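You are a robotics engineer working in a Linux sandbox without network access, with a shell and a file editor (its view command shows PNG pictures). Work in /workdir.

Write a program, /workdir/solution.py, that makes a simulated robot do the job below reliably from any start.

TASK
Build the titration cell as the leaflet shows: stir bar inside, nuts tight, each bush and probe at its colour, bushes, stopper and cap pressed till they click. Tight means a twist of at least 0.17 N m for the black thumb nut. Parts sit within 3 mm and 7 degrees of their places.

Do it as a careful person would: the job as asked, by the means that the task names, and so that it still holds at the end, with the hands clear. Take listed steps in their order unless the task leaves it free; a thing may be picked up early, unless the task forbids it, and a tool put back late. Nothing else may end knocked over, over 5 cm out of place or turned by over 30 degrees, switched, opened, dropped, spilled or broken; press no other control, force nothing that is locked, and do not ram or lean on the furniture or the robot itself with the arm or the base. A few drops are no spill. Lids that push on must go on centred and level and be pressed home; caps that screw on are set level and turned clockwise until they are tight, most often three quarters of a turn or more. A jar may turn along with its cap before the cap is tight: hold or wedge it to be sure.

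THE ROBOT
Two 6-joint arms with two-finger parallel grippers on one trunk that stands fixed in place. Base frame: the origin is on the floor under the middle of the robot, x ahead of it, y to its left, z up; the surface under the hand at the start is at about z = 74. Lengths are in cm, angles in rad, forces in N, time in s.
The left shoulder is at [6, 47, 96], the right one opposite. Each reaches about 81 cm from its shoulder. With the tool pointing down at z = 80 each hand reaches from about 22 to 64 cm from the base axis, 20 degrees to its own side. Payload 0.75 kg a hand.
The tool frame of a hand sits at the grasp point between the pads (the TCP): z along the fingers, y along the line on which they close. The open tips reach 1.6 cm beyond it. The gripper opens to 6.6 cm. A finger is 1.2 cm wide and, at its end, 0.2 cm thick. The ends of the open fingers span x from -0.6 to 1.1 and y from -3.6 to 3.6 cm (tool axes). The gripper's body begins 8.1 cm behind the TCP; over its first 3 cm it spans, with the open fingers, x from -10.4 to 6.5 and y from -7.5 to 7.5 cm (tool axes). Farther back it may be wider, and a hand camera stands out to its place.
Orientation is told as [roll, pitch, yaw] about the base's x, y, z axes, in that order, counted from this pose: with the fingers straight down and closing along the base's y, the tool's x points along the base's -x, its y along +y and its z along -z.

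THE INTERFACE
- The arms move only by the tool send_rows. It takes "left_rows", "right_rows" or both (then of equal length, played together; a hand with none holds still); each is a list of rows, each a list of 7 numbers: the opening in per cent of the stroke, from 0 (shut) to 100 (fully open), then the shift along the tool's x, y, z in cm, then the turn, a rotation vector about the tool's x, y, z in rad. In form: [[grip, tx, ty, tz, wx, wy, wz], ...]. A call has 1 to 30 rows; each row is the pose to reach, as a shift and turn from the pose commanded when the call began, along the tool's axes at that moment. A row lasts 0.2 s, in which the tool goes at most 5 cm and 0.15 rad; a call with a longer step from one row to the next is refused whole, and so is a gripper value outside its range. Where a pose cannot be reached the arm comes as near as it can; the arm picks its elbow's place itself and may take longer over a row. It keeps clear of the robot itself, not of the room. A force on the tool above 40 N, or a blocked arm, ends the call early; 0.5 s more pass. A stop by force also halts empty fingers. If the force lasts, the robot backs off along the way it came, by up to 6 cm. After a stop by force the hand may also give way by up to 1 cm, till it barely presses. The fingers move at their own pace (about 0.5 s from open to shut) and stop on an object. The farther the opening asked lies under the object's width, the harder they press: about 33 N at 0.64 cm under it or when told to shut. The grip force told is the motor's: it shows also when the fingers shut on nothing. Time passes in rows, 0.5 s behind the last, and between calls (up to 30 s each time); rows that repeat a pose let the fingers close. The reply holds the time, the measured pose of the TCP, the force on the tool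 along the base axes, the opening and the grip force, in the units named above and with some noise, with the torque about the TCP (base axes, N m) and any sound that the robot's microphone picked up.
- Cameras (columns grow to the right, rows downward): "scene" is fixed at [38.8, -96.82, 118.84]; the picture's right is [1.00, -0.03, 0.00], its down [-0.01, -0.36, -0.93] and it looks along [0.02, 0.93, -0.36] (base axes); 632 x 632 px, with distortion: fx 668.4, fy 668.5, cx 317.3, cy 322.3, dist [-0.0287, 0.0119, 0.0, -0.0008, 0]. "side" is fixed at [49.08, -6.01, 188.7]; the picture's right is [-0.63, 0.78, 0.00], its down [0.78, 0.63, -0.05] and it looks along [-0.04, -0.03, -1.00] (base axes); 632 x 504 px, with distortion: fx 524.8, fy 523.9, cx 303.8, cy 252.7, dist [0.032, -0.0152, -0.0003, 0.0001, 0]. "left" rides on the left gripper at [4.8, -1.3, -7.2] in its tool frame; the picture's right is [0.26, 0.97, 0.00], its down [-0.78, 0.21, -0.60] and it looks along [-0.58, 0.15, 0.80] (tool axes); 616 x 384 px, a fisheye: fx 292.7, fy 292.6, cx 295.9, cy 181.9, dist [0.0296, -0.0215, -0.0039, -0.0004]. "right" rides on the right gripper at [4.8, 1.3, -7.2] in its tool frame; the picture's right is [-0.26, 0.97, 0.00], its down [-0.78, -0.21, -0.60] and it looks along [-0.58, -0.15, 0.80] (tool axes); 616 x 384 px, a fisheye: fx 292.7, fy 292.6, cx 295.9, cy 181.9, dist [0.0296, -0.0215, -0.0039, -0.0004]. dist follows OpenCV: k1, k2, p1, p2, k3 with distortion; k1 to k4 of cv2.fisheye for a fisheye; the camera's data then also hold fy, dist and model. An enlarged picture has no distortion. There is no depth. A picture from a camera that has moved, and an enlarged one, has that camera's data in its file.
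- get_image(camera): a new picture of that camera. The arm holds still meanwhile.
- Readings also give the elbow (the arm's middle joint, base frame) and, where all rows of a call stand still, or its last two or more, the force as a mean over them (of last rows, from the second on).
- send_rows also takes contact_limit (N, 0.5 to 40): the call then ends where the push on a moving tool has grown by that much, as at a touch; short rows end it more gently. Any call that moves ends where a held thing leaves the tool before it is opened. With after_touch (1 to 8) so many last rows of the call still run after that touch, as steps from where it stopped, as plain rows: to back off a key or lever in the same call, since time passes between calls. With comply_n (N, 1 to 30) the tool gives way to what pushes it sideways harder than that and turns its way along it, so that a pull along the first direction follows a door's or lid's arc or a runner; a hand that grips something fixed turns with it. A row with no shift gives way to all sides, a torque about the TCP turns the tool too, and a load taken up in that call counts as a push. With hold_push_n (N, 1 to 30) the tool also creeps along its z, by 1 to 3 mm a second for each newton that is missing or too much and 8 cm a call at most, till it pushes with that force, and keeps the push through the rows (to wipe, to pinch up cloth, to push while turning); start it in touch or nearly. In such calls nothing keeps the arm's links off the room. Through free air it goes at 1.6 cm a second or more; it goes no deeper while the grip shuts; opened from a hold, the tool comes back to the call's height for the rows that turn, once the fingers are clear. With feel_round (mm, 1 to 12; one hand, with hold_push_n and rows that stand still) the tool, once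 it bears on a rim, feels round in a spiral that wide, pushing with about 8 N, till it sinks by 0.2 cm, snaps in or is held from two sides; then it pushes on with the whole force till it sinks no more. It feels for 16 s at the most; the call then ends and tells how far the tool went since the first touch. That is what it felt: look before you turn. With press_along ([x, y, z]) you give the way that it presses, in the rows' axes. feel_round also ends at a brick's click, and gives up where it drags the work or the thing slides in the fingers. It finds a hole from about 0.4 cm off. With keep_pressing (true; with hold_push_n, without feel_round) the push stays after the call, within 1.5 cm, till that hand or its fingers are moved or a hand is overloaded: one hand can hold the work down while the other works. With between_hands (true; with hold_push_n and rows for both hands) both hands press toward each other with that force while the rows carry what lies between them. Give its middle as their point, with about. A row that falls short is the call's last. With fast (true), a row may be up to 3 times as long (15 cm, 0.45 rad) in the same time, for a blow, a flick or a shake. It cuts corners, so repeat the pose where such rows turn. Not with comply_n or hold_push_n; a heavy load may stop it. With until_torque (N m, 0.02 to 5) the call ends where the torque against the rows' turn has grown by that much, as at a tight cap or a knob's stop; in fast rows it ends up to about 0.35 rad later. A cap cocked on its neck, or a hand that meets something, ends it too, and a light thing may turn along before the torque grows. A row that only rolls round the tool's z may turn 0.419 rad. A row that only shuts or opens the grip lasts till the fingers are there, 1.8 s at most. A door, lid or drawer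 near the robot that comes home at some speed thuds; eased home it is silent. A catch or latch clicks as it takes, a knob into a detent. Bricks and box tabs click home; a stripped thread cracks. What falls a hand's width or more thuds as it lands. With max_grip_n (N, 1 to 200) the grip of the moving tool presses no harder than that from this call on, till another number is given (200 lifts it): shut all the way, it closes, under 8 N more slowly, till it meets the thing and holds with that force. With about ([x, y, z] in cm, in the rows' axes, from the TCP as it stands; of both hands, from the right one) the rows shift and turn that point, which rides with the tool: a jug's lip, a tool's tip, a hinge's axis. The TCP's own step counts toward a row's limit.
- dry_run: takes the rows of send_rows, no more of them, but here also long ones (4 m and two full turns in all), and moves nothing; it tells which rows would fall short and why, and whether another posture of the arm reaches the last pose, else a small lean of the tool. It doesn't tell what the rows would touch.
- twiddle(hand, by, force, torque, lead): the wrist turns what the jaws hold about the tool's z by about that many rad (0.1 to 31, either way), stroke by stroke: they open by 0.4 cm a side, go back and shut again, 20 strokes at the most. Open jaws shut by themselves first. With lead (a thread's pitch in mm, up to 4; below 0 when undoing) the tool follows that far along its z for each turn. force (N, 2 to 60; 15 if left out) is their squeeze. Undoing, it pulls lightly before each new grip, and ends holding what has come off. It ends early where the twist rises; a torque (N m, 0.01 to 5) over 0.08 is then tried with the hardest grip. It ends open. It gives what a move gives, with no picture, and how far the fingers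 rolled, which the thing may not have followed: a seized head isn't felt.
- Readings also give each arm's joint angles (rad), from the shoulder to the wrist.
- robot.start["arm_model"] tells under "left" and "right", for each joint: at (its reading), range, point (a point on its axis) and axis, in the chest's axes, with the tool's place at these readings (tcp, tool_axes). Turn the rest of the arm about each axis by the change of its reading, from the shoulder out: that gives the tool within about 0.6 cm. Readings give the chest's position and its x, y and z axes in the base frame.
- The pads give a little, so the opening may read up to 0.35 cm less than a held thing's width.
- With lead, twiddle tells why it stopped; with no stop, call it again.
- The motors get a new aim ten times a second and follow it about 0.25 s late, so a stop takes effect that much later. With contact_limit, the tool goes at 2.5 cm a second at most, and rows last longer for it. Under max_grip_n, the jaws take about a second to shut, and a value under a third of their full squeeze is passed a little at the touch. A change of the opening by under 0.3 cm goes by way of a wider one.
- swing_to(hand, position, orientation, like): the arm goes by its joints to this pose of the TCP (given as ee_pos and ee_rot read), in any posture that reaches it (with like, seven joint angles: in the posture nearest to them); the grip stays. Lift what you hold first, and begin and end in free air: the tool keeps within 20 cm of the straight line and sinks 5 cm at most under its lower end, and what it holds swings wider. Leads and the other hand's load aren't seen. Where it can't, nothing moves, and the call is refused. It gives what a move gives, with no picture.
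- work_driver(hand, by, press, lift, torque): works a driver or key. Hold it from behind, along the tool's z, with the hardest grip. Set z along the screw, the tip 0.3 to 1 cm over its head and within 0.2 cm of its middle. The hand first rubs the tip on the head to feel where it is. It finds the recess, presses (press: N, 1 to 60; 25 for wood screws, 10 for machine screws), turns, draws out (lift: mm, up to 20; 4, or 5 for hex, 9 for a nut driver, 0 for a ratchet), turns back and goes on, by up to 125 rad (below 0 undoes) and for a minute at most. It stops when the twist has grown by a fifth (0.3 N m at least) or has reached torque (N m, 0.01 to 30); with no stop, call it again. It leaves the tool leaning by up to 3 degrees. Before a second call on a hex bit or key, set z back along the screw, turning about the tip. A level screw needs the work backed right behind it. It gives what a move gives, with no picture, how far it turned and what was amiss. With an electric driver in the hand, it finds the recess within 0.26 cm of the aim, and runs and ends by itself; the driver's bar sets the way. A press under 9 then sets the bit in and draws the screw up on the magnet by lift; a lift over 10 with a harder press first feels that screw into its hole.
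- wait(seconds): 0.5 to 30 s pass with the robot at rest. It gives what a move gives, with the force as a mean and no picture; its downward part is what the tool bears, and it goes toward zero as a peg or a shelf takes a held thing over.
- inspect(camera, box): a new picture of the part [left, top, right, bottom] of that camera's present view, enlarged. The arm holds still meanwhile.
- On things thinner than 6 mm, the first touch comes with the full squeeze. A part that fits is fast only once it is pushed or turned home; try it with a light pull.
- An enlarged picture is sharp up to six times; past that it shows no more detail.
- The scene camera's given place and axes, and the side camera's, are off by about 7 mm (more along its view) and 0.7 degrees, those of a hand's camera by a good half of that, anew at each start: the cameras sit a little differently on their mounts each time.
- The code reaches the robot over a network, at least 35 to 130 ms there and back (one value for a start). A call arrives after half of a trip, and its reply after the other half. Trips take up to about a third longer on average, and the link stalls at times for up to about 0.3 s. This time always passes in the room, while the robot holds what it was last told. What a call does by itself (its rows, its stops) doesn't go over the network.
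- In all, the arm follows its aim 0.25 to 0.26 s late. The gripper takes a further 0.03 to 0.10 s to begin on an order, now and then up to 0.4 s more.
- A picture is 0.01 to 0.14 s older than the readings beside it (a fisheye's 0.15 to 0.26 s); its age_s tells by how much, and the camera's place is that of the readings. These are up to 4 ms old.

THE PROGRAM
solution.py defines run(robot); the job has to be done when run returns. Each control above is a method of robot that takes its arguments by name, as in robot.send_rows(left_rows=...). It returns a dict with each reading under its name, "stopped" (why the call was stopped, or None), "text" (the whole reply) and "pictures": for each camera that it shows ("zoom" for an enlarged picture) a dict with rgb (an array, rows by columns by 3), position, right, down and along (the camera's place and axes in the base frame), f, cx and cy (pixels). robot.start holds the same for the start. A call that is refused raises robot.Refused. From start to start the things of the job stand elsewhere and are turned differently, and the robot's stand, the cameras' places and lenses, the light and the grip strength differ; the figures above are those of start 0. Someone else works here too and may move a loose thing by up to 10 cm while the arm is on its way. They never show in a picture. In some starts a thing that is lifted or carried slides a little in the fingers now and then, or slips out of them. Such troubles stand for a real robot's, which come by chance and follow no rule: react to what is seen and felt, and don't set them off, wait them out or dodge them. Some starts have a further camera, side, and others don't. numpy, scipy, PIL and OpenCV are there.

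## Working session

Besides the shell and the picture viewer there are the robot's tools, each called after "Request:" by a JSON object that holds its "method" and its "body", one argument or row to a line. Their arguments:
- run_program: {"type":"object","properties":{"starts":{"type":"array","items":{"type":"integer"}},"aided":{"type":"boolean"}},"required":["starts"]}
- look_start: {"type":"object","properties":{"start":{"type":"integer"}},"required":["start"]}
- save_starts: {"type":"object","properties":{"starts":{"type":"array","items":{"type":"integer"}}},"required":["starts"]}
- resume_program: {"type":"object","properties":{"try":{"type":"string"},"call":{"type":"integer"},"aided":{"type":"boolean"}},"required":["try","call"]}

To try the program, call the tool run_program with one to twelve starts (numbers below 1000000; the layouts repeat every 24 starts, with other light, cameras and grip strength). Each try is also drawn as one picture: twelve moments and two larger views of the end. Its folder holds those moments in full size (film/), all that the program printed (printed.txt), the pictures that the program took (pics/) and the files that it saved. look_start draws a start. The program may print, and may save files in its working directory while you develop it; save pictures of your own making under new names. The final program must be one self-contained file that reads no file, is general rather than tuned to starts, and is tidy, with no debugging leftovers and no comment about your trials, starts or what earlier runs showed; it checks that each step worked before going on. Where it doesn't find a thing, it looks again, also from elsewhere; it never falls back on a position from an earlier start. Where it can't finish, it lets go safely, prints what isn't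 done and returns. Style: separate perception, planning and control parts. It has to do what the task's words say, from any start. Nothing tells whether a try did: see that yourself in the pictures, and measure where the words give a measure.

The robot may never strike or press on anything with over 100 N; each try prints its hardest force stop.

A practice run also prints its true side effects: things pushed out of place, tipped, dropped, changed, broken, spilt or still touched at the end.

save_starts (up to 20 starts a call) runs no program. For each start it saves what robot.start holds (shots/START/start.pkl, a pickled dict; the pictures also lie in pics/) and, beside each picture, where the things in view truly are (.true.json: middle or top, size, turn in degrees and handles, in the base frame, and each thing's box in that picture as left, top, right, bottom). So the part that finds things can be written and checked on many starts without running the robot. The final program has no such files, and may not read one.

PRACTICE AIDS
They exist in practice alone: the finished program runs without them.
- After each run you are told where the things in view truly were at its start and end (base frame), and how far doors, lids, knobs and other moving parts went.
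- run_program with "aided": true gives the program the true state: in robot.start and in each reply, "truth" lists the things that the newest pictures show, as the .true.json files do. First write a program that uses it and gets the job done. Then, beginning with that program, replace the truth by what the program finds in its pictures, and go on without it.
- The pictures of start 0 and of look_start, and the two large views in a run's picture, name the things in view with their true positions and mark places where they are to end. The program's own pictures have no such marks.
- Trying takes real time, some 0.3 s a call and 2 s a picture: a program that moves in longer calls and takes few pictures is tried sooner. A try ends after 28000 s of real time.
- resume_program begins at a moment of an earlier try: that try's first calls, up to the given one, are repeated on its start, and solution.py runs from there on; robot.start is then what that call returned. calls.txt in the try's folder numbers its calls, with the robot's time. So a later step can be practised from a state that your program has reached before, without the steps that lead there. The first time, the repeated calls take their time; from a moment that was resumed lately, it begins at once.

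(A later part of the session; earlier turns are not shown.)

Request:
{"method": "run_program", "body": {
  "starts": [1,6,15,7,10,12,13,14],
  "aided": true
}}

```text
start 1: the program ran to its end; ended at 80 s after 59 calls; force stops 0; side effects: none; picture: runs/026_start1/film.png
truly, at the start (base frame, cm): long stir bar middle [40.1, 7.7, 74.5], turned -5.0 degrees; cell lid middle [62.0, 27.3, 75.5], turned -108.0 degrees; blue electrode middle [66.1, -21.7, 79.8], turned -65.0 degrees; yellow temperature probe middle [60.5, -21.6, 79.4], turned -65.0 degrees; red dosing tip middle [62.6, -26.1, 79.6], turned -65.0 degrees; green gas frit middle [64.0, -17.2, 79.4], turned -65.0 degrees; orange drying tube middle [68.2, -26.3, 81.3], turned -65.0 degrees; black thumb nut middle [46.0, 22.6, 74.7], turned 32.0 degrees; black thumb nut middle [40.5, 17.8, 74.7], turned -144.0 degrees; blue port bush middle [40.1, 24.0, 75.1], turned 85.0 degrees; yellow port bush middle [47.7, -0.4, 75.1], turned -121.0 degrees; red port bush middle [41.2, -16.4, 75.1], turned 69.0 degrees; green port bush middle [46.1, -32.3, 75.1], turned 150.0 degrees; orange port bush middle [46.3, 12.5, 75.1], turned 7.0 degrees; orange drying tube cap middle [40.2, -33.6, 74.6], turned -70.0 degrees; purple stopper middle [39.8, -7.9, 75.5], turned -158.0 degrees
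truly, at the end (base frame, cm): long stir bar middle [40.1, 7.7, 74.5], turned -5.0 degrees; cell lid middle [62.0, 27.3, 75.5], turned -108.0 degrees; blue electrode middle [66.1, -21.7, 79.8], turned -65.0 degrees; yellow temperature probe middle [60.5, -21.6, 79.4], turned -65.0 degrees; red dosing tip middle [62.6, -26.1, 79.6], turned -65.0 degrees; green gas frit middle [64.0, -17.2, 79.4], turned -65.0 degrees; orange drying tube middle [68.2, -26.3, 81.3], turned -65.0 degrees; black thumb nut middle [46.0, 22.6, 74.7], turned 32.0 degrees; black thumb nut middle [40.5, 17.8, 74.7], turned -144.0 degrees; blue port bush middle [40.1, 24.0, 75.1], turned 85.0 degrees; yellow port bush middle [47.7, -0.4, 75.1], turned -121.0 degrees; red port bush middle [41.2, -16.4, 75.1], turned 69.0 degrees; green port bush middle [46.1, -32.3, 75.1], turned 150.0 degrees; orange port bush middle [46.3, 12.5, 75.1], turned 7.0 degrees; orange drying tube cap middle [40.2, -33.6, 74.6], turned -70.0 degrees; purple stopper middle [39.8, -7.9, 75.5], turned -158.0 degrees
Traceback (most recent call last):
  File "solution.py", line 2442, in run
    try: main(job)
         ~~~~^^^^^
  File "solution.py", line 2481, in main
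    job.run()
    ~~~~~~~^^
  File "solution.py", line 2017, in run
    self.persist(self.explore)
    ~~~~~~~~~~~~^^^^^^^^^^^^^^
  File "solution.py", line 2046, in persist
    return action(*arguments)
  File "solution.py", line 2132, in explore
    self.sight.survey([placed(view) for view in views])
    ~~~~~~~~~~~~~~~~~^^^^^^^^^^^^^^^^^^^^^^^^^^^^^^^^^^
  File "solution.py", line 1348, in survey
    self.search([part for part in missing if part in probes], views, middle, half)
    ~~~~~~~~~~~^^^^^^^^^^^^^^^^^^^^^^^^^^^^^^^^^^^^^^^^^^^^^^^^^^^^^^^^^^^^^^^^^^^
  File "solution.py", line 1317, in search
    found = self.matches(part, list(part.kind.rests)[:1], views, sheet)
  File "solution.py", line 1306, in matches
    found += [(share, merit, pose)] * (share + 0.3 * merit > SEEN + 0.12)
             ~~~~~~~~~~~~~~~~~~~~~~~^~~~~~~~~~~~~~~~~~~~~~~~~~~~~~~~~~~~~
TypeError: can't multiply sequence by non-int of type 'numpy.bool'

end 59 t=172 21:00:41

start 6: the program ran to its end; ended at 72 s after 59 calls; force stops 0; side effects: none; picture: runs/026_start6/film.png
truly, at the start (base frame, cm): long stir bar middle [33.7, -16.7, 74.5], turned -125.0 degrees; cell lid middle [56.4, 10.8, 75.5], turned -102.0 degrees; blue electrode middle [58.3, -29.0, 79.8], turned -59.0 degrees; yellow temperature probe middle [52.7, -29.4, 79.4], turned -59.0 degrees; red dosing tip middle [55.3, -33.7, 79.6], turned -59.0 degrees; green gas frit middle [55.8, -24.7, 79.4], turned -59.0 degrees; orange drying tube middle [60.9, -33.3, 81.3], turned -59.0 degrees; black thumb nut middle [26.4, 20.2, 74.7], turned -103.0 degrees; black thumb nut middle [29.0, 6.2, 74.7], turned 3.0 degrees; blue port bush middle [46.2, 21.7, 75.1], turned 36.0 degrees; yellow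 port bush middle [34.4, 7.5, 75.1], turned 40.0 degrees; red port bush middle [37.2, -21.4, 75.1], turned 134.0 degrees; green port bush middle [44.4, -37.8, 75.1], turned -175.0 degrees; orange port bush middle [43.6, 7.1, 75.1], turned 114.0 degrees; orange drying tube cap middle [39.9, -29.0, 74.6], turned 19.0 degrees; purple stopper middle [38.7, -32.9, 75.5], turned 80.0 degrees
truly, at the end (base frame, cm): long stir bar middle [33.7, -16.7, 74.5], turned -125.0 degrees; cell lid middle [56.4, 10.8, 75.5], turned -102.0 degrees; blue electrode middle [58.3, -29.0, 79.8], turned -59.0 degrees; yellow temperature probe middle [52.7, -29.4, 79.4], turned -59.0 degrees; red dosing tip middle [55.3, -33.7, 79.6], turned -59.0 degrees; green gas frit middle [55.8, -24.7, 79.4], turned -59.0 degrees; orange drying tube middle [60.9, -33.3, 81.3], turned -59.0 degrees; black thumb nut middle [26.4, 20.2, 74.7], turned -103.0 degrees; black thumb nut middle [29.0, 6.2, 74.7], turned 3.0 degrees; blue port bush middle [46.2, 21.7, 75.1], turned 36.0 degrees; yellow port bush middle [34.4, 7.5, 75.1], turned 40.0 degrees; red port bush middle [37.2, -21.4, 75.1], turned 134.0 degrees; green port bush middle [44.4, -37.8, 75.1], turned -175.0 degrees; orange port bush middle [43.6, 7.1, 75.1], turned 114.0 degrees; orange drying tube cap middle [39.9, -29.0, 74.6], turned 19.0 degrees; purple stopper middle [38.7, -32.9, 75.5], turned 80.0 degrees
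Traceback (most recent call last):
  File "solution.py", line 2442, in run
    try: main(job)
         ~~~~^^^^^
  File "solution.py", line 2481, in main
    job.run()
    ~~~~~~~^^
  File "solution.py", line 2017, in run
    self.persist(self.explore)
    ~~~~~~~~~~~~^^^^^^^^^^^^^^
  File "solution.py", line 2046, in persist
    return action(*arguments)
  File "solution.py", line 2132, in explore
    self.sight.survey([placed(view) for view in views])
    ~~~~~~~~~~~~~~~~~^^^^^^^^^^^^^^^^^^^^^^^^^^^^^^^^^^
  File "solution.py", line 1348, in survey
    self.search([part for part in missing if part in probes], views, middle, half)
    ~~~~~~~~~~~^^^^^^^^^^^^^^^^^^^^^^^^^^^^^^^^^^^^^^^^^^^^^^^^^^^^^^^^^^^^^^^^^^^
  File "solution.py", line 1317, in search
    found = self.matches(part, list(part.kind.rests)[:1], views, sheet)
  File "solution.py", line 1306, in matches
    found += [(share, merit, pose)] * (share + 0.3 * merit > SEEN + 0.12)
             ~~~~~~~~~~~~~~~~~~~~~~~^~~~~~~~~~~~~~~~~~~~~~~~~~~~~~~~~~~~~
TypeError: can't multiply sequence by non-int of type 'numpy.bool'

end 59 t=168 21:00:05

start 15: the program ran to its end; ended at 77 s after 59 calls; force stops 0; side effects: none; picture: runs/026_start15/film.png
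truly, at the start (base frame, cm): long stir bar middle [29.9, 24.1, 74.5], turned -106.0 degrees; cell lid middle [54.3, 36.6, 75.5], turned 107.0 degrees; blue electrode middle [59.3, -9.1, 79.8], turned -114.0 degrees; yellow temperature probe middle [55.7, -4.8, 79.4], turned -114.0 degrees; red dosing tip middle [53.7, -9.3, 79.6], turned -114.0 degrees; green gas frit middle [61.3, -4.5, 79.4], turned -114.0 degrees; orange drying tube middle [57.3, -13.6, 81.3], turned -114.0 degrees; black thumb nut middle [27.5, 40.2, 74.7], turned 49.0 degrees; black thumb nut middle [29.6, 32.7, 74.7], turned -34.0 degrees; blue port bush middle [50.6, 22.4, 75.1], turned -87.0 degrees; yellow port bush middle [37.8, 28.7, 75.1], turned 76.0 degrees; red port bush middle [46.3, -5.4, 75.1], turned -15.0 degrees; green port bush middle [54.2, -29.7, 75.1], turned 41.0 degrees; orange port bush middle [31.9, 12.3, 75.1], turned 23.0 degrees; orange drying tube cap middle [39.5, -19.8, 74.6], turned 74.0 degrees; purple stopper middle [36.4, -2.6, 75.5], turned -84.0 degrees
truly, at the end (base frame, cm): long stir bar middle [29.9, 24.1, 74.5], turned -106.0 degrees; cell lid middle [54.3, 36.6, 75.5], turned 107.0 degrees; blue electrode middle [59.3, -9.1, 79.8], turned -114.0 degrees; yellow temperature probe middle [55.7, -4.8, 79.4], turned -114.0 degrees; red dosing tip middle [53.7, -9.3, 79.6], turned -114.0 degrees; green gas frit middle [61.3, -4.5, 79.4], turned -114.0 degrees; orange drying tube middle [57.3, -13.6, 81.3], turned -114.0 degrees; black thumb nut middle [27.5, 40.2, 74.7], turned 49.0 degrees; black thumb nut middle [29.6, 32.7, 74.7], turned -34.0 degrees; blue port bush middle [50.6, 22.4, 75.1], turned -87.0 degrees; yellow port bush middle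 [37.8, 28.7, 75.1], turned 76.0 degrees; red port bush middle [46.3, -5.4, 75.1], turned -15.0 degrees; green port bush middle [54.2, -29.7, 75.1], turned 41.0 degrees; orange port bush middle [31.9, 12.3, 75.1], turned 23.0 degrees; orange drying tube cap middle [39.5, -19.8, 74.6], turned 74.0 degrees; purple stopper middle [36.4, -2.6, 75.5], turned -84.0 degrees
Traceback (most recent call last):
  File "solution.py", line 2442, in run
    try: main(job)
         ~~~~^^^^^
  File "solution.py", line 2481, in main
    job.run()
    ~~~~~~~^^
  File "solution.py", line 2017, in run
    self.persist(self.explore)
    ~~~~~~~~~~~~^^^^^^^^^^^^^^
  File "solution.py", line 2046, in persist
    return action(*arguments)
  File "solution.py", line 2132, in explore
    self.sight.survey([placed(view) for view in views])
    ~~~~~~~~~~~~~~~~~^^^^^^^^^^^^^^^^^^^^^^^^^^^^^^^^^^
  File "solution.py", line 1348, in survey
    self.search([part for part in missing if part in probes], views, middle, half)
    ~~~~~~~~~~~^^^^^^^^^^^^^^^^^^^^^^^^^^^^^^^^^^^^^^^^^^^^^^^^^^^^^^^^^^^^^^^^^^^
  File "solution.py", line 1317, in search
    found = self.matches(part, list(part.kind.rests)[:1], views, sheet)
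  File "solution.py", line 1306, in matches
    found += [(share, merit, pose)] * (share + 0.3 * merit > SEEN + 0.12)
             ~~~~~~~~~~~~~~~~~~~~~~~^~~~~~~~~~~~~~~~~~~~~~~~~~~~~~~~~~~~~
TypeError: can't multiply sequence by non-int of type 'numpy.bool'

end 59 t=181 21:00:33

start 7: the program ran to its end; ended at 76 s after 59 calls; force stops 0; side effects: none; picture: runs/026_start7/film.png
truly, at the start (base frame, cm): long stir bar middle [33.5, -4.8, 74.5], turned -38.0 degrees; cell lid middle [58.8, 22.4, 75.5], turned -65.0 degrees; blue electrode middle [56.3, -25.3, 79.8], turned -92.0 degrees; yellow temperature probe middle [51.5, -22.6, 79.4], turned -92.0 degrees; red dosing tip middle [51.2, -27.6, 79.6], turned -92.0 degrees; green gas frit middle [56.6, -20.3, 79.4], turned -92.0 degrees; orange drying tube middle [56.1, -30.3, 81.3], turned -92.0 degrees; black thumb nut middle [38.6, 21.2, 74.7], turned 98.0 degrees; black thumb nut middle [32.0, 13.6, 74.7], turned -8.0 degrees; blue port bush middle [43.0, 30.3, 75.1], turned 19.0 degrees; yellow port bush middle [40.3, 16.6, 75.1], turned 33.0 degrees; red port bush middle [40.3, -17.1, 75.1], turned 55.0 degrees; green port bush middle [37.2, -24.6, 75.1], turned 137.0 degrees; orange port bush middle [32.8, 2.7, 75.1], turned -114.0 degrees; orange drying tube cap middle [35.8, -31.5, 74.6], turned 120.0 degrees; purple stopper middle [26.8, -14.0, 75.5], turned 135.0 degrees
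truly, at the end (base frame, cm): long stir bar middle [33.5, -4.8, 74.5], turned -38.0 degrees; cell lid middle [58.8, 22.4, 75.5], turned -65.0 degrees; blue electrode middle [56.3, -25.3, 79.8], turned -92.0 degrees; yellow temperature probe middle [51.5, -22.6, 79.4], turned -92.0 degrees; red dosing tip middle [51.2, -27.6, 79.6], turned -92.0 degrees; green gas frit middle [56.6, -20.3, 79.4], turned -92.0 degrees; orange drying tube middle [56.1, -30.3, 81.3], turned -92.0 degrees; black thumb nut middle [38.6, 21.2, 74.7], turned 98.0 degrees; black thumb nut middle [32.0, 13.6, 74.7], turned -8.0 degrees; blue port bush middle [43.0, 30.3, 75.1], turned 19.0 degrees; yellow port bush middle [40.3, 16.6, 75.1], turned 33.0 degrees; red port bush middle [40.3, -17.1, 75.1], turned 55.0 degrees; green port bush middle [37.2, -24.6, 75.1], turned 137.0 degrees; orange port bush middle [32.8, 2.7, 75.1], turned -114.0 degrees; orange drying tube cap middle [35.8, -31.5, 74.6], turned 120.0 degrees; purple stopper middle [26.8, -14.0, 75.5], turned 135.0 degrees
Traceback (most recent call last):
  File "solution.py", line 2442, in run
    try: main(job)
         ~~~~^^^^^
  File "solution.py", line 2481, in main
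    job.run()
    ~~~~~~~^^
  File "solution.py", line 2017, in run
    self.persist(self.explore)
    ~~~~~~~~~~~~^^^^^^^^^^^^^^
  File "solution.py", line 2046, in persist
    return action(*arguments)
  File "solution.py", line 2132, in explore
    self.sight.survey([placed(view) for view in views])
    ~~~~~~~~~~~~~~~~~^^^^^^^^^^^^^^^^^^^^^^^^^^^^^^^^^^
  File "solution.py", line 1348, in survey
    self.search([part for part in missing if part in probes], views, middle, half)
    ~~~~~~~~~~~^^^^^^^^^^^^^^^^^^^^^^^^^^^^^^^^^^^^^^^^^^^^^^^^^^^^^^^^^^^^^^^^^^^
  File "solution.py", line 1317, in search
    found = self.matches(part, list(part.kind.rests)[:1], views, sheet)
  File "solution.py", line 1306, in matches
    found += [(share, merit, pose)] * (share + 0.3 * merit > SEEN + 0.12)
             ~~~~~~~~~~~~~~~~~~~~~~~^~~~~~~~~~~~~~~~~~~~~~~~~~~~~~~~~~~~~
TypeError: can't multiply sequence by non-int of type 'numpy.bool'

end 59 t=171 21:00:41

start 10: the program ran to its end; ended at 71 s after 59 calls; force stops 0; side effects: none; picture: runs/026_start10/film.png
truly, at the start (base frame, cm): long stir bar middle [34.1, -5.4, 74.5], turned -116.0 degrees; cell lid middle [55.7, 13.0, 75.5], turned -106.0 degrees; blue electrode middle [58.9, -36.9, 79.8], turned -124.0 degrees; yellow temperature probe middle [56.1, -32.0, 79.4], turned -124.0 degrees; red dosing tip middle [53.3, -36.1, 79.6], turned -124.0 degrees; green gas frit middle [61.7, -32.7, 79.4], turned -124.0 degrees; orange drying tube middle [56.1, -41.0, 81.3], turned -124.0 degrees; black thumb nut middle [30.1, 17.5, 74.7], turned 107.0 degrees; black thumb nut middle [29.4, 1.9, 74.7], turned 130.0 degrees; blue port bush middle [44.7, 19.7, 75.1], turned 142.0 degrees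; yellow port bush middle [39.4, 7.3, 75.1], turned -29.0 degrees; red port bush middle [51.8, -23.0, 75.1], turned -177.0 degrees; green port bush middle [41.1, -35.0, 75.1], turned 108.0 degrees; orange port bush middle [35.9, 3.2, 75.1], turned 22.0 degrees; orange drying tube cap middle [30.9, -44.1, 74.6], turned -111.0 degrees; purple stopper middle [32.5, -15.9, 75.5], turned -5.0 degrees
truly, at the end (base frame, cm): long stir bar middle [34.1, -5.4, 74.5], turned -116.0 degrees; cell lid middle [55.7, 13.0, 75.5], turned -106.0 degrees; blue electrode middle [58.9, -36.9, 79.8], turned -124.0 degrees; yellow temperature probe middle [56.1, -32.0, 79.4], turned -124.0 degrees; red dosing tip middle [53.3, -36.1, 79.6], turned -124.0 degrees; green gas frit middle [61.7, -32.7, 79.4], turned -124.0 degrees; orange drying tube middle [56.1, -41.0, 81.3], turned -124.0 degrees; black thumb nut middle [30.1, 17.5, 74.7], turned 107.0 degrees; black thumb nut middle [29.4, 1.9, 74.7], turned 130.0 degrees; blue port bush middle [44.7, 19.7, 75.1], turned 142.0 degrees; yellow port bush middle [39.4, 7.3, 75.1], turned -29.0 degrees; red port bush middle [51.8, -23.0, 75.1], turned -177.0 degrees; green port bush middle [41.1, -35.0, 75.1], turned 108.0 degrees; orange port bush middle [35.9, 3.2, 75.1], turned 22.0 degrees; orange drying tube cap middle [30.9, -44.1, 74.6], turned -111.0 degrees; purple stopper middle [32.5, -15.9, 75.5], turned -5.0 degrees
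Traceback (most recent call last):
  File "solution.py", line 2442, in run
    try: main(job)
         ~~~~^^^^^
  File "solution.py", line 2481, in main
    job.run()
    ~~~~~~~^^
  File "solution.py", line 2017, in run
    self.persist(self.explore)
    ~~~~~~~~~~~~^^^^^^^^^^^^^^
  File "solution.py", line 2046, in persist
    return action(*arguments)
  File "solution.py", line 2132, in explore
    self.sight.survey([placed(view) for view in views])
    ~~~~~~~~~~~~~~~~~^^^^^^^^^^^^^^^^^^^^^^^^^^^^^^^^^^
  File "solution.py", line 1348, in survey
    self.search([part for part in missing if part in probes], views, middle, half)
    ~~~~~~~~~~~^^^^^^^^^^^^^^^^^^^^^^^^^^^^^^^^^^^^^^^^^^^^^^^^^^^^^^^^^^^^^^^^^^^
  File "solution.py", line 1317, in search
    found = self.matches(part, list(part.kind.rests)[:1], views, sheet)
  File "solution.py", line 1306, in matches
    found += [(share, merit, pose)] * (share + 0.3 * merit > SEEN + 0.12)
             ~~~~~~~~~~~~~~~~~~~~~~~^~~~~~~~~~~~~~~~~~~~~~~~~~~~~~~~~~~~~
TypeError: can't multiply sequence by non-int of type 'numpy.bool'

end 59 t=140 21:00:38

start 12: the program ran to its end; ended at 76 s after 59 calls; force stops 0; side effects: none; picture: runs/026_start12/film.png
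truly, at the start (base frame, cm): long stir bar middle [38.3, 19.4, 74.5], turned 76.0 degrees; cell lid middle [59.7, 28.4, 75.5], turned -97.0 degrees; blue electrode middle [66.0, -22.9, 79.8], turned -97.0 degrees; yellow temperature probe middle [61.3, -19.8, 79.4], turned -97.0 degrees; red dosing tip middle [60.8, -24.8, 79.6], turned -97.0 degrees; green gas frit middle [66.6, -17.9, 79.4], turned -97.0 degrees; orange drying tube middle [65.4, -27.9, 81.3], turned -97.0 degrees; black thumb nut middle [35.4, 24.5, 74.7], turned -22.0 degrees; black thumb nut middle [41.8, 10.7, 74.7], turned 125.0 degrees; blue port bush middle [33.6, 20.1, 75.1], turned -117.0 degrees; yellow port bush middle [47.3, 20.0, 75.1], turned -80.0 degrees; red port bush middle [39.3, -5.6, 75.1], turned -30.0 degrees; green port bush middle [54.7, -17.5, 75.1], turned -10.0 degrees; orange port bush middle [53.5, 14.9, 75.1], turned -163.0 degrees; orange drying tube cap middle [49.7, -17.4, 74.6], turned -10.0 degrees; purple stopper middle [37.0, 3.0, 75.5], turned 86.0 degrees
truly, at the end (base frame, cm): long stir bar middle [38.3, 19.4, 74.5], turned 76.0 degrees; cell lid middle [59.7, 28.4, 75.5], turned -97.0 degrees; blue electrode middle [66.0, -22.9, 79.8], turned -97.0 degrees; yellow temperature probe middle [61.3, -19.8, 79.4], turned -97.0 degrees; red dosing tip middle [60.8, -24.8, 79.6], turned -97.0 degrees; green gas frit middle [66.6, -17.9, 79.4], turned -97.0 degrees; orange drying tube middle [65.4, -27.9, 81.3], turned -97.0 degrees; black thumb nut middle [35.4, 24.5, 74.7], turned -22.0 degrees; black thumb nut middle [41.8, 10.7, 74.7], turned 125.0 degrees; blue port bush middle [33.6, 20.1, 75.1], turned -117.0 degrees; yellow port bush middle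 [47.3, 20.0, 75.1], turned -80.0 degrees; red port bush middle [39.3, -5.6, 75.1], turned -30.0 degrees; green port bush middle [54.7, -17.5, 75.1], turned -10.0 degrees; orange port bush middle [53.5, 14.9, 75.1], turned -163.0 degrees; orange drying tube cap middle [49.7, -17.4, 74.6], turned -10.0 degrees; purple stopper middle [37.0, 3.0, 75.5], turned 86.0 degrees
Traceback (most recent call last):
  File "solution.py", line 2442, in run
    try: main(job)
         ~~~~^^^^^
  File "solution.py", line 2481, in main
    job.run()
    ~~~~~~~^^
  File "solution.py", line 2017, in run
    self.persist(self.explore)
    ~~~~~~~~~~~~^^^^^^^^^^^^^^
  File "solution.py", line 2046, in persist
    return action(*arguments)
  File "solution.py", line 2132, in explore
    self.sight.survey([placed(view) for view in views])
    ~~~~~~~~~~~~~~~~~^^^^^^^^^^^^^^^^^^^^^^^^^^^^^^^^^^
  File "solution.py", line 1348, in survey
    self.search([part for part in missing if part in probes], views, middle, half)
    ~~~~~~~~~~~^^^^^^^^^^^^^^^^^^^^^^^^^^^^^^^^^^^^^^^^^^^^^^^^^^^^^^^^^^^^^^^^^^^
  File "solution.py", line 1317, in search
    found = self.matches(part, list(part.kind.rests)[:1], views, sheet)
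  File "solution.py", line 1306, in matches
    found += [(share, merit, pose)] * (share + 0.3 * merit > SEEN + 0.12)
             ~~~~~~~~~~~~~~~~~~~~~~~^~~~~~~~~~~~~~~~~~~~~~~~~~~~~~~~~~~~~
TypeError: can't multiply sequence by non-int of type 'numpy.bool'

end 59 t=169 21:00:05

start 13: the program ran to its end; ended at 68 s after 57 calls; force stops 0; side effects: none; picture: runs/026_start13/film.png
truly, at the start (base frame, cm): long stir bar middle [36.0, 5.3, 74.5], turned -80.0 degrees; cell lid middle [56.8, 20.3, 75.5], turned -92.0 degrees; blue electrode middle [56.2, -20.5, 79.8], turned -116.0 degrees; yellow temperature probe middle [52.8, -16.1, 79.4], turned -116.0 degrees; red dosing tip middle [50.6, -20.6, 79.6], turned -116.0 degrees; green gas frit middle [58.4, -16.1, 79.4], turned -116.0 degrees; orange drying tube middle [54.0, -25.0, 81.3], turned -116.0 degrees; black thumb nut middle [28.1, 25.7, 74.7], turned -17.0 degrees; black thumb nut middle [34.4, 16.7, 74.7], turned -52.0 degrees; blue port bush middle [39.2, 30.4, 75.1], turned 146.0 degrees; yellow port bush middle [27.7, 10.2, 75.1], turned -114.0 degrees; red port bush middle [35.8, -8.5, 75.1], turned 8.0 degrees; green port bush middle [36.8, -23.6, 75.1], turned -6.0 degrees; orange port bush middle [45.6, 19.9, 75.1], turned 62.0 degrees; orange drying tube cap middle [41.2, -31.5, 74.6], turned -34.0 degrees; purple stopper middle [27.2, -11.7, 75.5], turned 44.0 degrees
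truly, at the end (base frame, cm): long stir bar middle [36.0, 5.3, 74.5], turned -80.0 degrees; cell lid middle [56.8, 20.3, 75.5], turned -92.0 degrees; blue electrode middle [56.2, -20.5, 79.8], turned -116.0 degrees; yellow temperature probe middle [52.8, -16.1, 79.4], turned -116.0 degrees; red dosing tip middle [50.6, -20.6, 79.6], turned -116.0 degrees; green gas frit middle [58.4, -16.1, 79.4], turned -116.0 degrees; orange drying tube middle [54.0, -25.0, 81.3], turned -116.0 degrees; black thumb nut middle [28.1, 25.7, 74.7], turned -17.0 degrees; black thumb nut middle [34.4, 16.7, 74.7], turned -52.0 degrees; blue port bush middle [39.2, 30.4, 75.1], turned 146.0 degrees; yellow port bush middle [27.7, 10.2, 75.1], turned -114.0 degrees; red port bush middle [35.8, -8.5, 75.1], turned 8.0 degrees; green port bush middle [36.8, -23.6, 75.1], turned -6.0 degrees; orange port bush middle [45.6, 19.9, 75.1], turned 62.0 degrees; orange drying tube cap middle [41.2, -31.5, 74.6], turned -34.0 degrees; purple stopper middle [27.2, -11.7, 75.5], turned 44.0 degrees
Traceback (most recent call last):
  File "solution.py", line 2442, in run
    try: main(job)
         ~~~~^^^^^
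  File "solution.py", line 2481, in main
    job.run()
    ~~~~~~~^^
  File "solution.py", line 2017, in run
    self.persist(self.explore)
    ~~~~~~~~~~~~^^^^^^^^^^^^^^
  File "solution.py", line 2046, in persist
    return action(*arguments)
  File "solution.py", line 2132, in explore
    self.sight.survey([placed(view) for view in views])
    ~~~~~~~~~~~~~~~~~^^^^^^^^^^^^^^^^^^^^^^^^^^^^^^^^^^
  File "solution.py", line 1348, in survey
    self.search([part for part in missing if part in probes], views, middle, half)
    ~~~~~~~~~~~^^^^^^^^^^^^^^^^^^^^^^^^^^^^^^^^^^^^^^^^^^^^^^^^^^^^^^^^^^^^^^^^^^^
  File "solution.py", line 1317, in search
    found = self.matches(part, list(part.kind.rests)[:1], views, sheet)
  File "solution.py", line 1306, in matches
    found += [(share, merit, pose)] * (share + 0.3 * merit > SEEN + 0.12)
             ~~~~~~~~~~~~~~~~~~~~~~~^~~~~~~~~~~~~~~~~~~~~~~~~~~~~~~~~~~~~
TypeError: can't multiply sequence by non-int of type 'numpy.bool'

end 57 t=165 21:00:10

start 14: the program ran to its end; ended at 71 s after 59 calls; force stops 0; side effects: none; picture: runs/026_start14/film.png
truly, at the start (base frame, cm): long stir bar middle [36.8, -14.2, 74.5], turned -117.0 degrees; cell lid middle [57.8, 11.0, 75.5], turned 88.0 degrees; blue electrode middle [58.2, -30.8, 79.8], turned -126.0 degrees; yellow temperature probe middle [55.6, -25.9, 79.4], turned -126.0 degrees; red dosing tip middle [52.7, -29.9, 79.6], turned -126.0 degrees; green gas frit middle [61.1, -26.8, 79.4], turned -126.0 degrees; orange drying tube middle [55.3, -34.9, 81.3], turned -126.0 degrees; black thumb nut middle [34.2, 11.0, 74.7], turned 138.0 degrees; black thumb nut middle [40.6, 5.4, 74.7], turned -147.0 degrees; blue port bush middle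 [41.7, 14.4, 75.1], turned -63.0 degrees; yellow port bush middle [35.7, -0.1, 75.1], turned -90.0 degrees; red port bush middle [42.0, -16.2, 75.1], turned -117.0 degrees; green port bush middle [35.5, -38.8, 75.1], turned -160.0 degrees; orange port bush middle [37.8, -8.8, 75.1], turned 36.0 degrees; orange drying tube cap middle [37.6, -48.8, 74.6], turned -130.0 degrees; purple stopper middle [33.4, -34.8, 75.5], turned -161.0 degrees
truly, at the end (base frame, cm): long stir bar middle [36.8, -14.2, 74.5], turned -117.0 degrees; cell lid middle [57.8, 11.0, 75.5], turned 88.0 degrees; blue electrode middle [58.2, -30.8, 79.8], turned -126.0 degrees; yellow temperature probe middle [55.6, -25.9, 79.4], turned -126.0 degrees; red dosing tip middle [52.7, -29.9, 79.6], turned -126.0 degrees; green gas frit middle [61.1, -26.8, 79.4], turned -126.0 degrees; orange drying tube middle [55.3, -34.9, 81.3], turned -126.0 degrees; black thumb nut middle [34.2, 11.0, 74.7], turned 138.0 degrees; black thumb nut middle [40.6, 5.4, 74.7], turned -147.0 degrees; blue port bush middle [41.7, 14.4, 75.1], turned -63.0 degrees; yellow port bush middle [35.7, -0.1, 75.1], turned -90.0 degrees; red port bush middle [42.0, -16.2, 75.1], turned -117.0 degrees; green port bush middle [35.5, -38.8, 75.1], turned -160.0 degrees; orange port bush middle [37.8, -8.8, 75.1], turned 36.0 degrees; orange drying tube cap middle [37.6, -48.8, 74.6], turned -130.0 degrees; purple stopper middle [33.4, -34.8, 75.5], turned -161.0 degrees
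Traceback (most recent call last):
  File "solution.py", line 2442, in run
    try: main(job)
         ~~~~^^^^^
  File "solution.py", line 2481, in main
    job.run()
    ~~~~~~~^^
  File "solution.py", line 2017, in run
    self.persist(self.explore)
    ~~~~~~~~~~~~^^^^^^^^^^^^^^
  File "solution.py", line 2046, in persist
    return action(*arguments)
  File "solution.py", line 2132, in explore
    self.sight.survey([placed(view) for view in views])
    ~~~~~~~~~~~~~~~~~^^^^^^^^^^^^^^^^^^^^^^^^^^^^^^^^^^
  File "solution.py", line 1348, in survey
    self.search([part for part in missing if part in probes], views, middle, half)
    ~~~~~~~~~~~^^^^^^^^^^^^^^^^^^^^^^^^^^^^^^^^^^^^^^^^^^^^^^^^^^^^^^^^^^^^^^^^^^^
  File "solution.py", line 1317, in search
    found = self.matches(part, list(part.kind.rests)[:1], views, sheet)
  File "solution.py", line 1306, in matches
    found += [(share, merit, pose)] * (share + 0.3 * merit > SEEN + 0.12)
             ~~~~~~~~~~~~~~~~~~~~~~~^~~~~~~~~~~~~~~~~~~~~~~~~~~~~~~~~~~~~
TypeError: can't multiply sequence by non-int of type 'numpy.bool'

end 59 t=163 21:00:09
```

```bash
cd /workdir; ls; wc -l src/*; grep -n "SEEN" src/*.py; cat t40.out | head -80
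```

```text
_all.py
a.log
an1.py
an2.py
an3.py
an4.py
bak
bundle.py
camu.py
cat.py
cells.pkl
cells0.pkl
cells1.pkl
dev.py
e1.py
e2.py
ed.py
hook.py
klib.py
lg.py
meas.py
mk.py
mont.py
mounts.pkl
old
pics
runs
shots
solution.py
src
start0
t1.py
t10.py
t11.py
t12.py
t13.py
t14.py
t15.py
t16.py
t17.py
t18.py
t19.py
t2.py
t20.py
t21.py
t22.py
t23.pkl
t23.py
t24.py
t25.py
t26.py
t27.py
t28.py
t29.py
t3.pkl
t3.py
t30.py
t31.py
t32.py
t33.py
t34.py
t35.py
t36.py
t37.py
t38.py
t39.py
t4.py
t40.out
t40.py
t4_0.pkl
t4_1.pkl
t4_2.pkl
t4_5.pkl
t5.py
t6.py
t7.py
t8.py
t9.py
tab.py
top.log
v
x
xlib.py
   344 src/a_geometry.py
   258 src/b_things.py
    99 src/c_linkage.py
   330 src/d_vision.py
   404 src/e_perception.py
   318 src/f_planning.py
   219 src/g_control.py
   377 src/h_job.py
  2349 total
src/e_perception.py:5:GAUGED, SEEN, SURE = 0.5, 0.55, 0.8     # shares of a thing's edges that must show
src/e_perception.py:6:CELL_SEEN = 0.35
src/e_perception.py:58:        if support([view], [fingers], []) > SEEN:
src/e_perception.py:71:        if support([located], [self.cell], [], 100) > SEEN:
src/e_perception.py:216:        cell.pose = pose if share > CELL_SEEN else None
src/e_perception.py:217:        return share > CELL_SEEN
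src/e_perception.py:267:                    found += [(share, merit, pose)] * (share + 0.3 * merit > SEEN + 0.12)
src/e_perception.py:318:            if share > SEEN:
src/e_perception.py:330:        if share > SEEN:
src/e_perception.py:335:        return share > SEEN
0 sb:L20+R20<aside><back><aside> l:L28 ltn:L35<l27> rtn:L42<r27> ob:L20 bb:L42 gb:R28 yb:L28 rb:R28 s:L28 op:R35 bp:R35 gp:R28 yp:R28 rp:R20 c:R42 25
1 sb:L20+R35<aside><aside><back> l:L48 ltn:L42<l11> rtn:L20+R28<r19> ob:L48 bb:L20+R42<aside><aside><back> gb:R42 yb:R35 rb:R20 s:R35 op:R42 bp:R42 gp:R35 yp:R35 rp:R28 c:R42 16
2 sb:R20 l:L28+L48 ltn:L42<l17> rtn:R28<aside><aside><back><r25> ob:R28 bb:L54 gb:R20 yb:R42<aside><aside><back> rb:R20 s:R28 op:R35 bp:R35 gp:R28 yp:R28 rp:R28 c:R42 14
3 sb:L28 l:L28+R28<aside><aside><back> ltn:L35<l21> rtn:L48<r27> ob:L28 bb:L42 gb:R20 yb:L42 rb:R28 s:R20 op:R28 bp:R28 gp:R28 yp:R28 rp:R28 c:R42 16
4 sb:L28+R20 l:L42 ltn:L42<l17> rtn:R28<aside><aside><back><r25> ob:R28 bb:L54 gb:R20 yb:L48 rb:R20 s:R42 op:R35 bp:R35 gp:R28 yp:R28 rp:R28 c:R42 15
5 sb:L42 l:L48 ltn:L42<l15> rtn:R35<aside><aside><back><r15> ob:L35 bb:L42 gb:R48 yb:L48 rb:R28 s:L42 op:R54 bp:R54 gp:R42 yp:R42 rp:R35 c:R48 13
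6 sb:R10 l:L42 ltn:L28<r19> rtn:R20<aside><aside><back><r27> ob:R28<aside><aside><back> bb:L20+R28<aside><aside><back> gb:R20 yb:R28<aside><aside><back> rb:R20 s:R10 op:R28 bp:R28 gp:R28 yp:R28 rp:R28 c:R42 13
7 sb:L20<aside><back> l:L28 ltn:L20<l27> rtn:R28<aside><aside><back><r27> ob:L20 bb:L42 gb:R42 yb:L28 rb:R20 s:L28<aside><aside><back> op:R35 bp:R35 gp:R28 yp:R28 rp:R28 c:R42 28
8 sb:R10 l:L48 ltn:L35<r19> rtn:R35<aside><aside><back><r27> ob:R20 bb:R54<aside><aside><back> gb:R10 yb:R28<aside><aside><back> rb:R20 s:R20 op:R28 bp:R28 gp:R28 yp:R20 rp:R20 c:R35 25
9 sb:R35+L28<aside> l:L35 ltn:L20<l19> rtn:L48<r19> ob:L28 bb:L42 gb:R35 yb:R28 rb:R28 s:L35<aside><aside><back> op:R42 bp:R42 gp:R35 yp:R35 rp:R28 c:R42 40
10 sb:R0 l:L42 ltn:R42<aside><aside><back><r19> rtn:R20<aside><aside><back><r27> ob:R28<aside><aside><back> bb:L20+R28<aside><aside><back> gb:R10 yb:R28<aside><aside><back> rb:R28 s:R20 op:R28 bp:R28 gp:R28 yp:R28 rp:R28 c:R20 28
11 sb:R10<aside><back> l:L20+L42 ltn:R35<aside><aside><back><r19> rtn:R28<aside><aside><back><r27> ob:R28 bb:L20+R28<aside><aside><back> gb:R10 yb:R28<aside><aside><back> rb:R20 s:R20 op:R28 bp:R28 gp:R28 yp:R20 rp:R20 c:R20 59
12 sb:L28 l:L35 ltn:L42<l19> rtn:R35<r19> ob:L28 bb:L42 gb:R28 yb:L48 rb:R28 s:R35 op:R42 bp:R42 gp:R35 yp:R35 rp:R28 c:R48 20
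13 sb:L20 l:L28 ltn:L20<l27> rtn:L42<r27> ob:L20 bb:L42 gb:R42 yb:R20 rb:R20 s:L28<aside> op:R35 bp:R35 gp:R28 yp:R28 rp:R28 c:R42 26
14 sb:R10 l:L28+L48 ltn:R35<aside><aside><back><r15> rtn:R28<aside><aside><back><r27> ob:R20 bb:R48<aside><aside><back> gb:R35 yb:R28 rb:R20 s:R35 op:R28 bp:R28 gp:R28 yp:R28 rp:R28 c:R35 17
15 sb:L10 l:L20 ltn:L0<l27> rtn:L20<l19> ob:L20 bb:L35 gb:R48 yb:L42 rb:R35 s:L28 op:R54 bp:R54 gp:R48 yp:R42 rp:R35 c:R54 16
```

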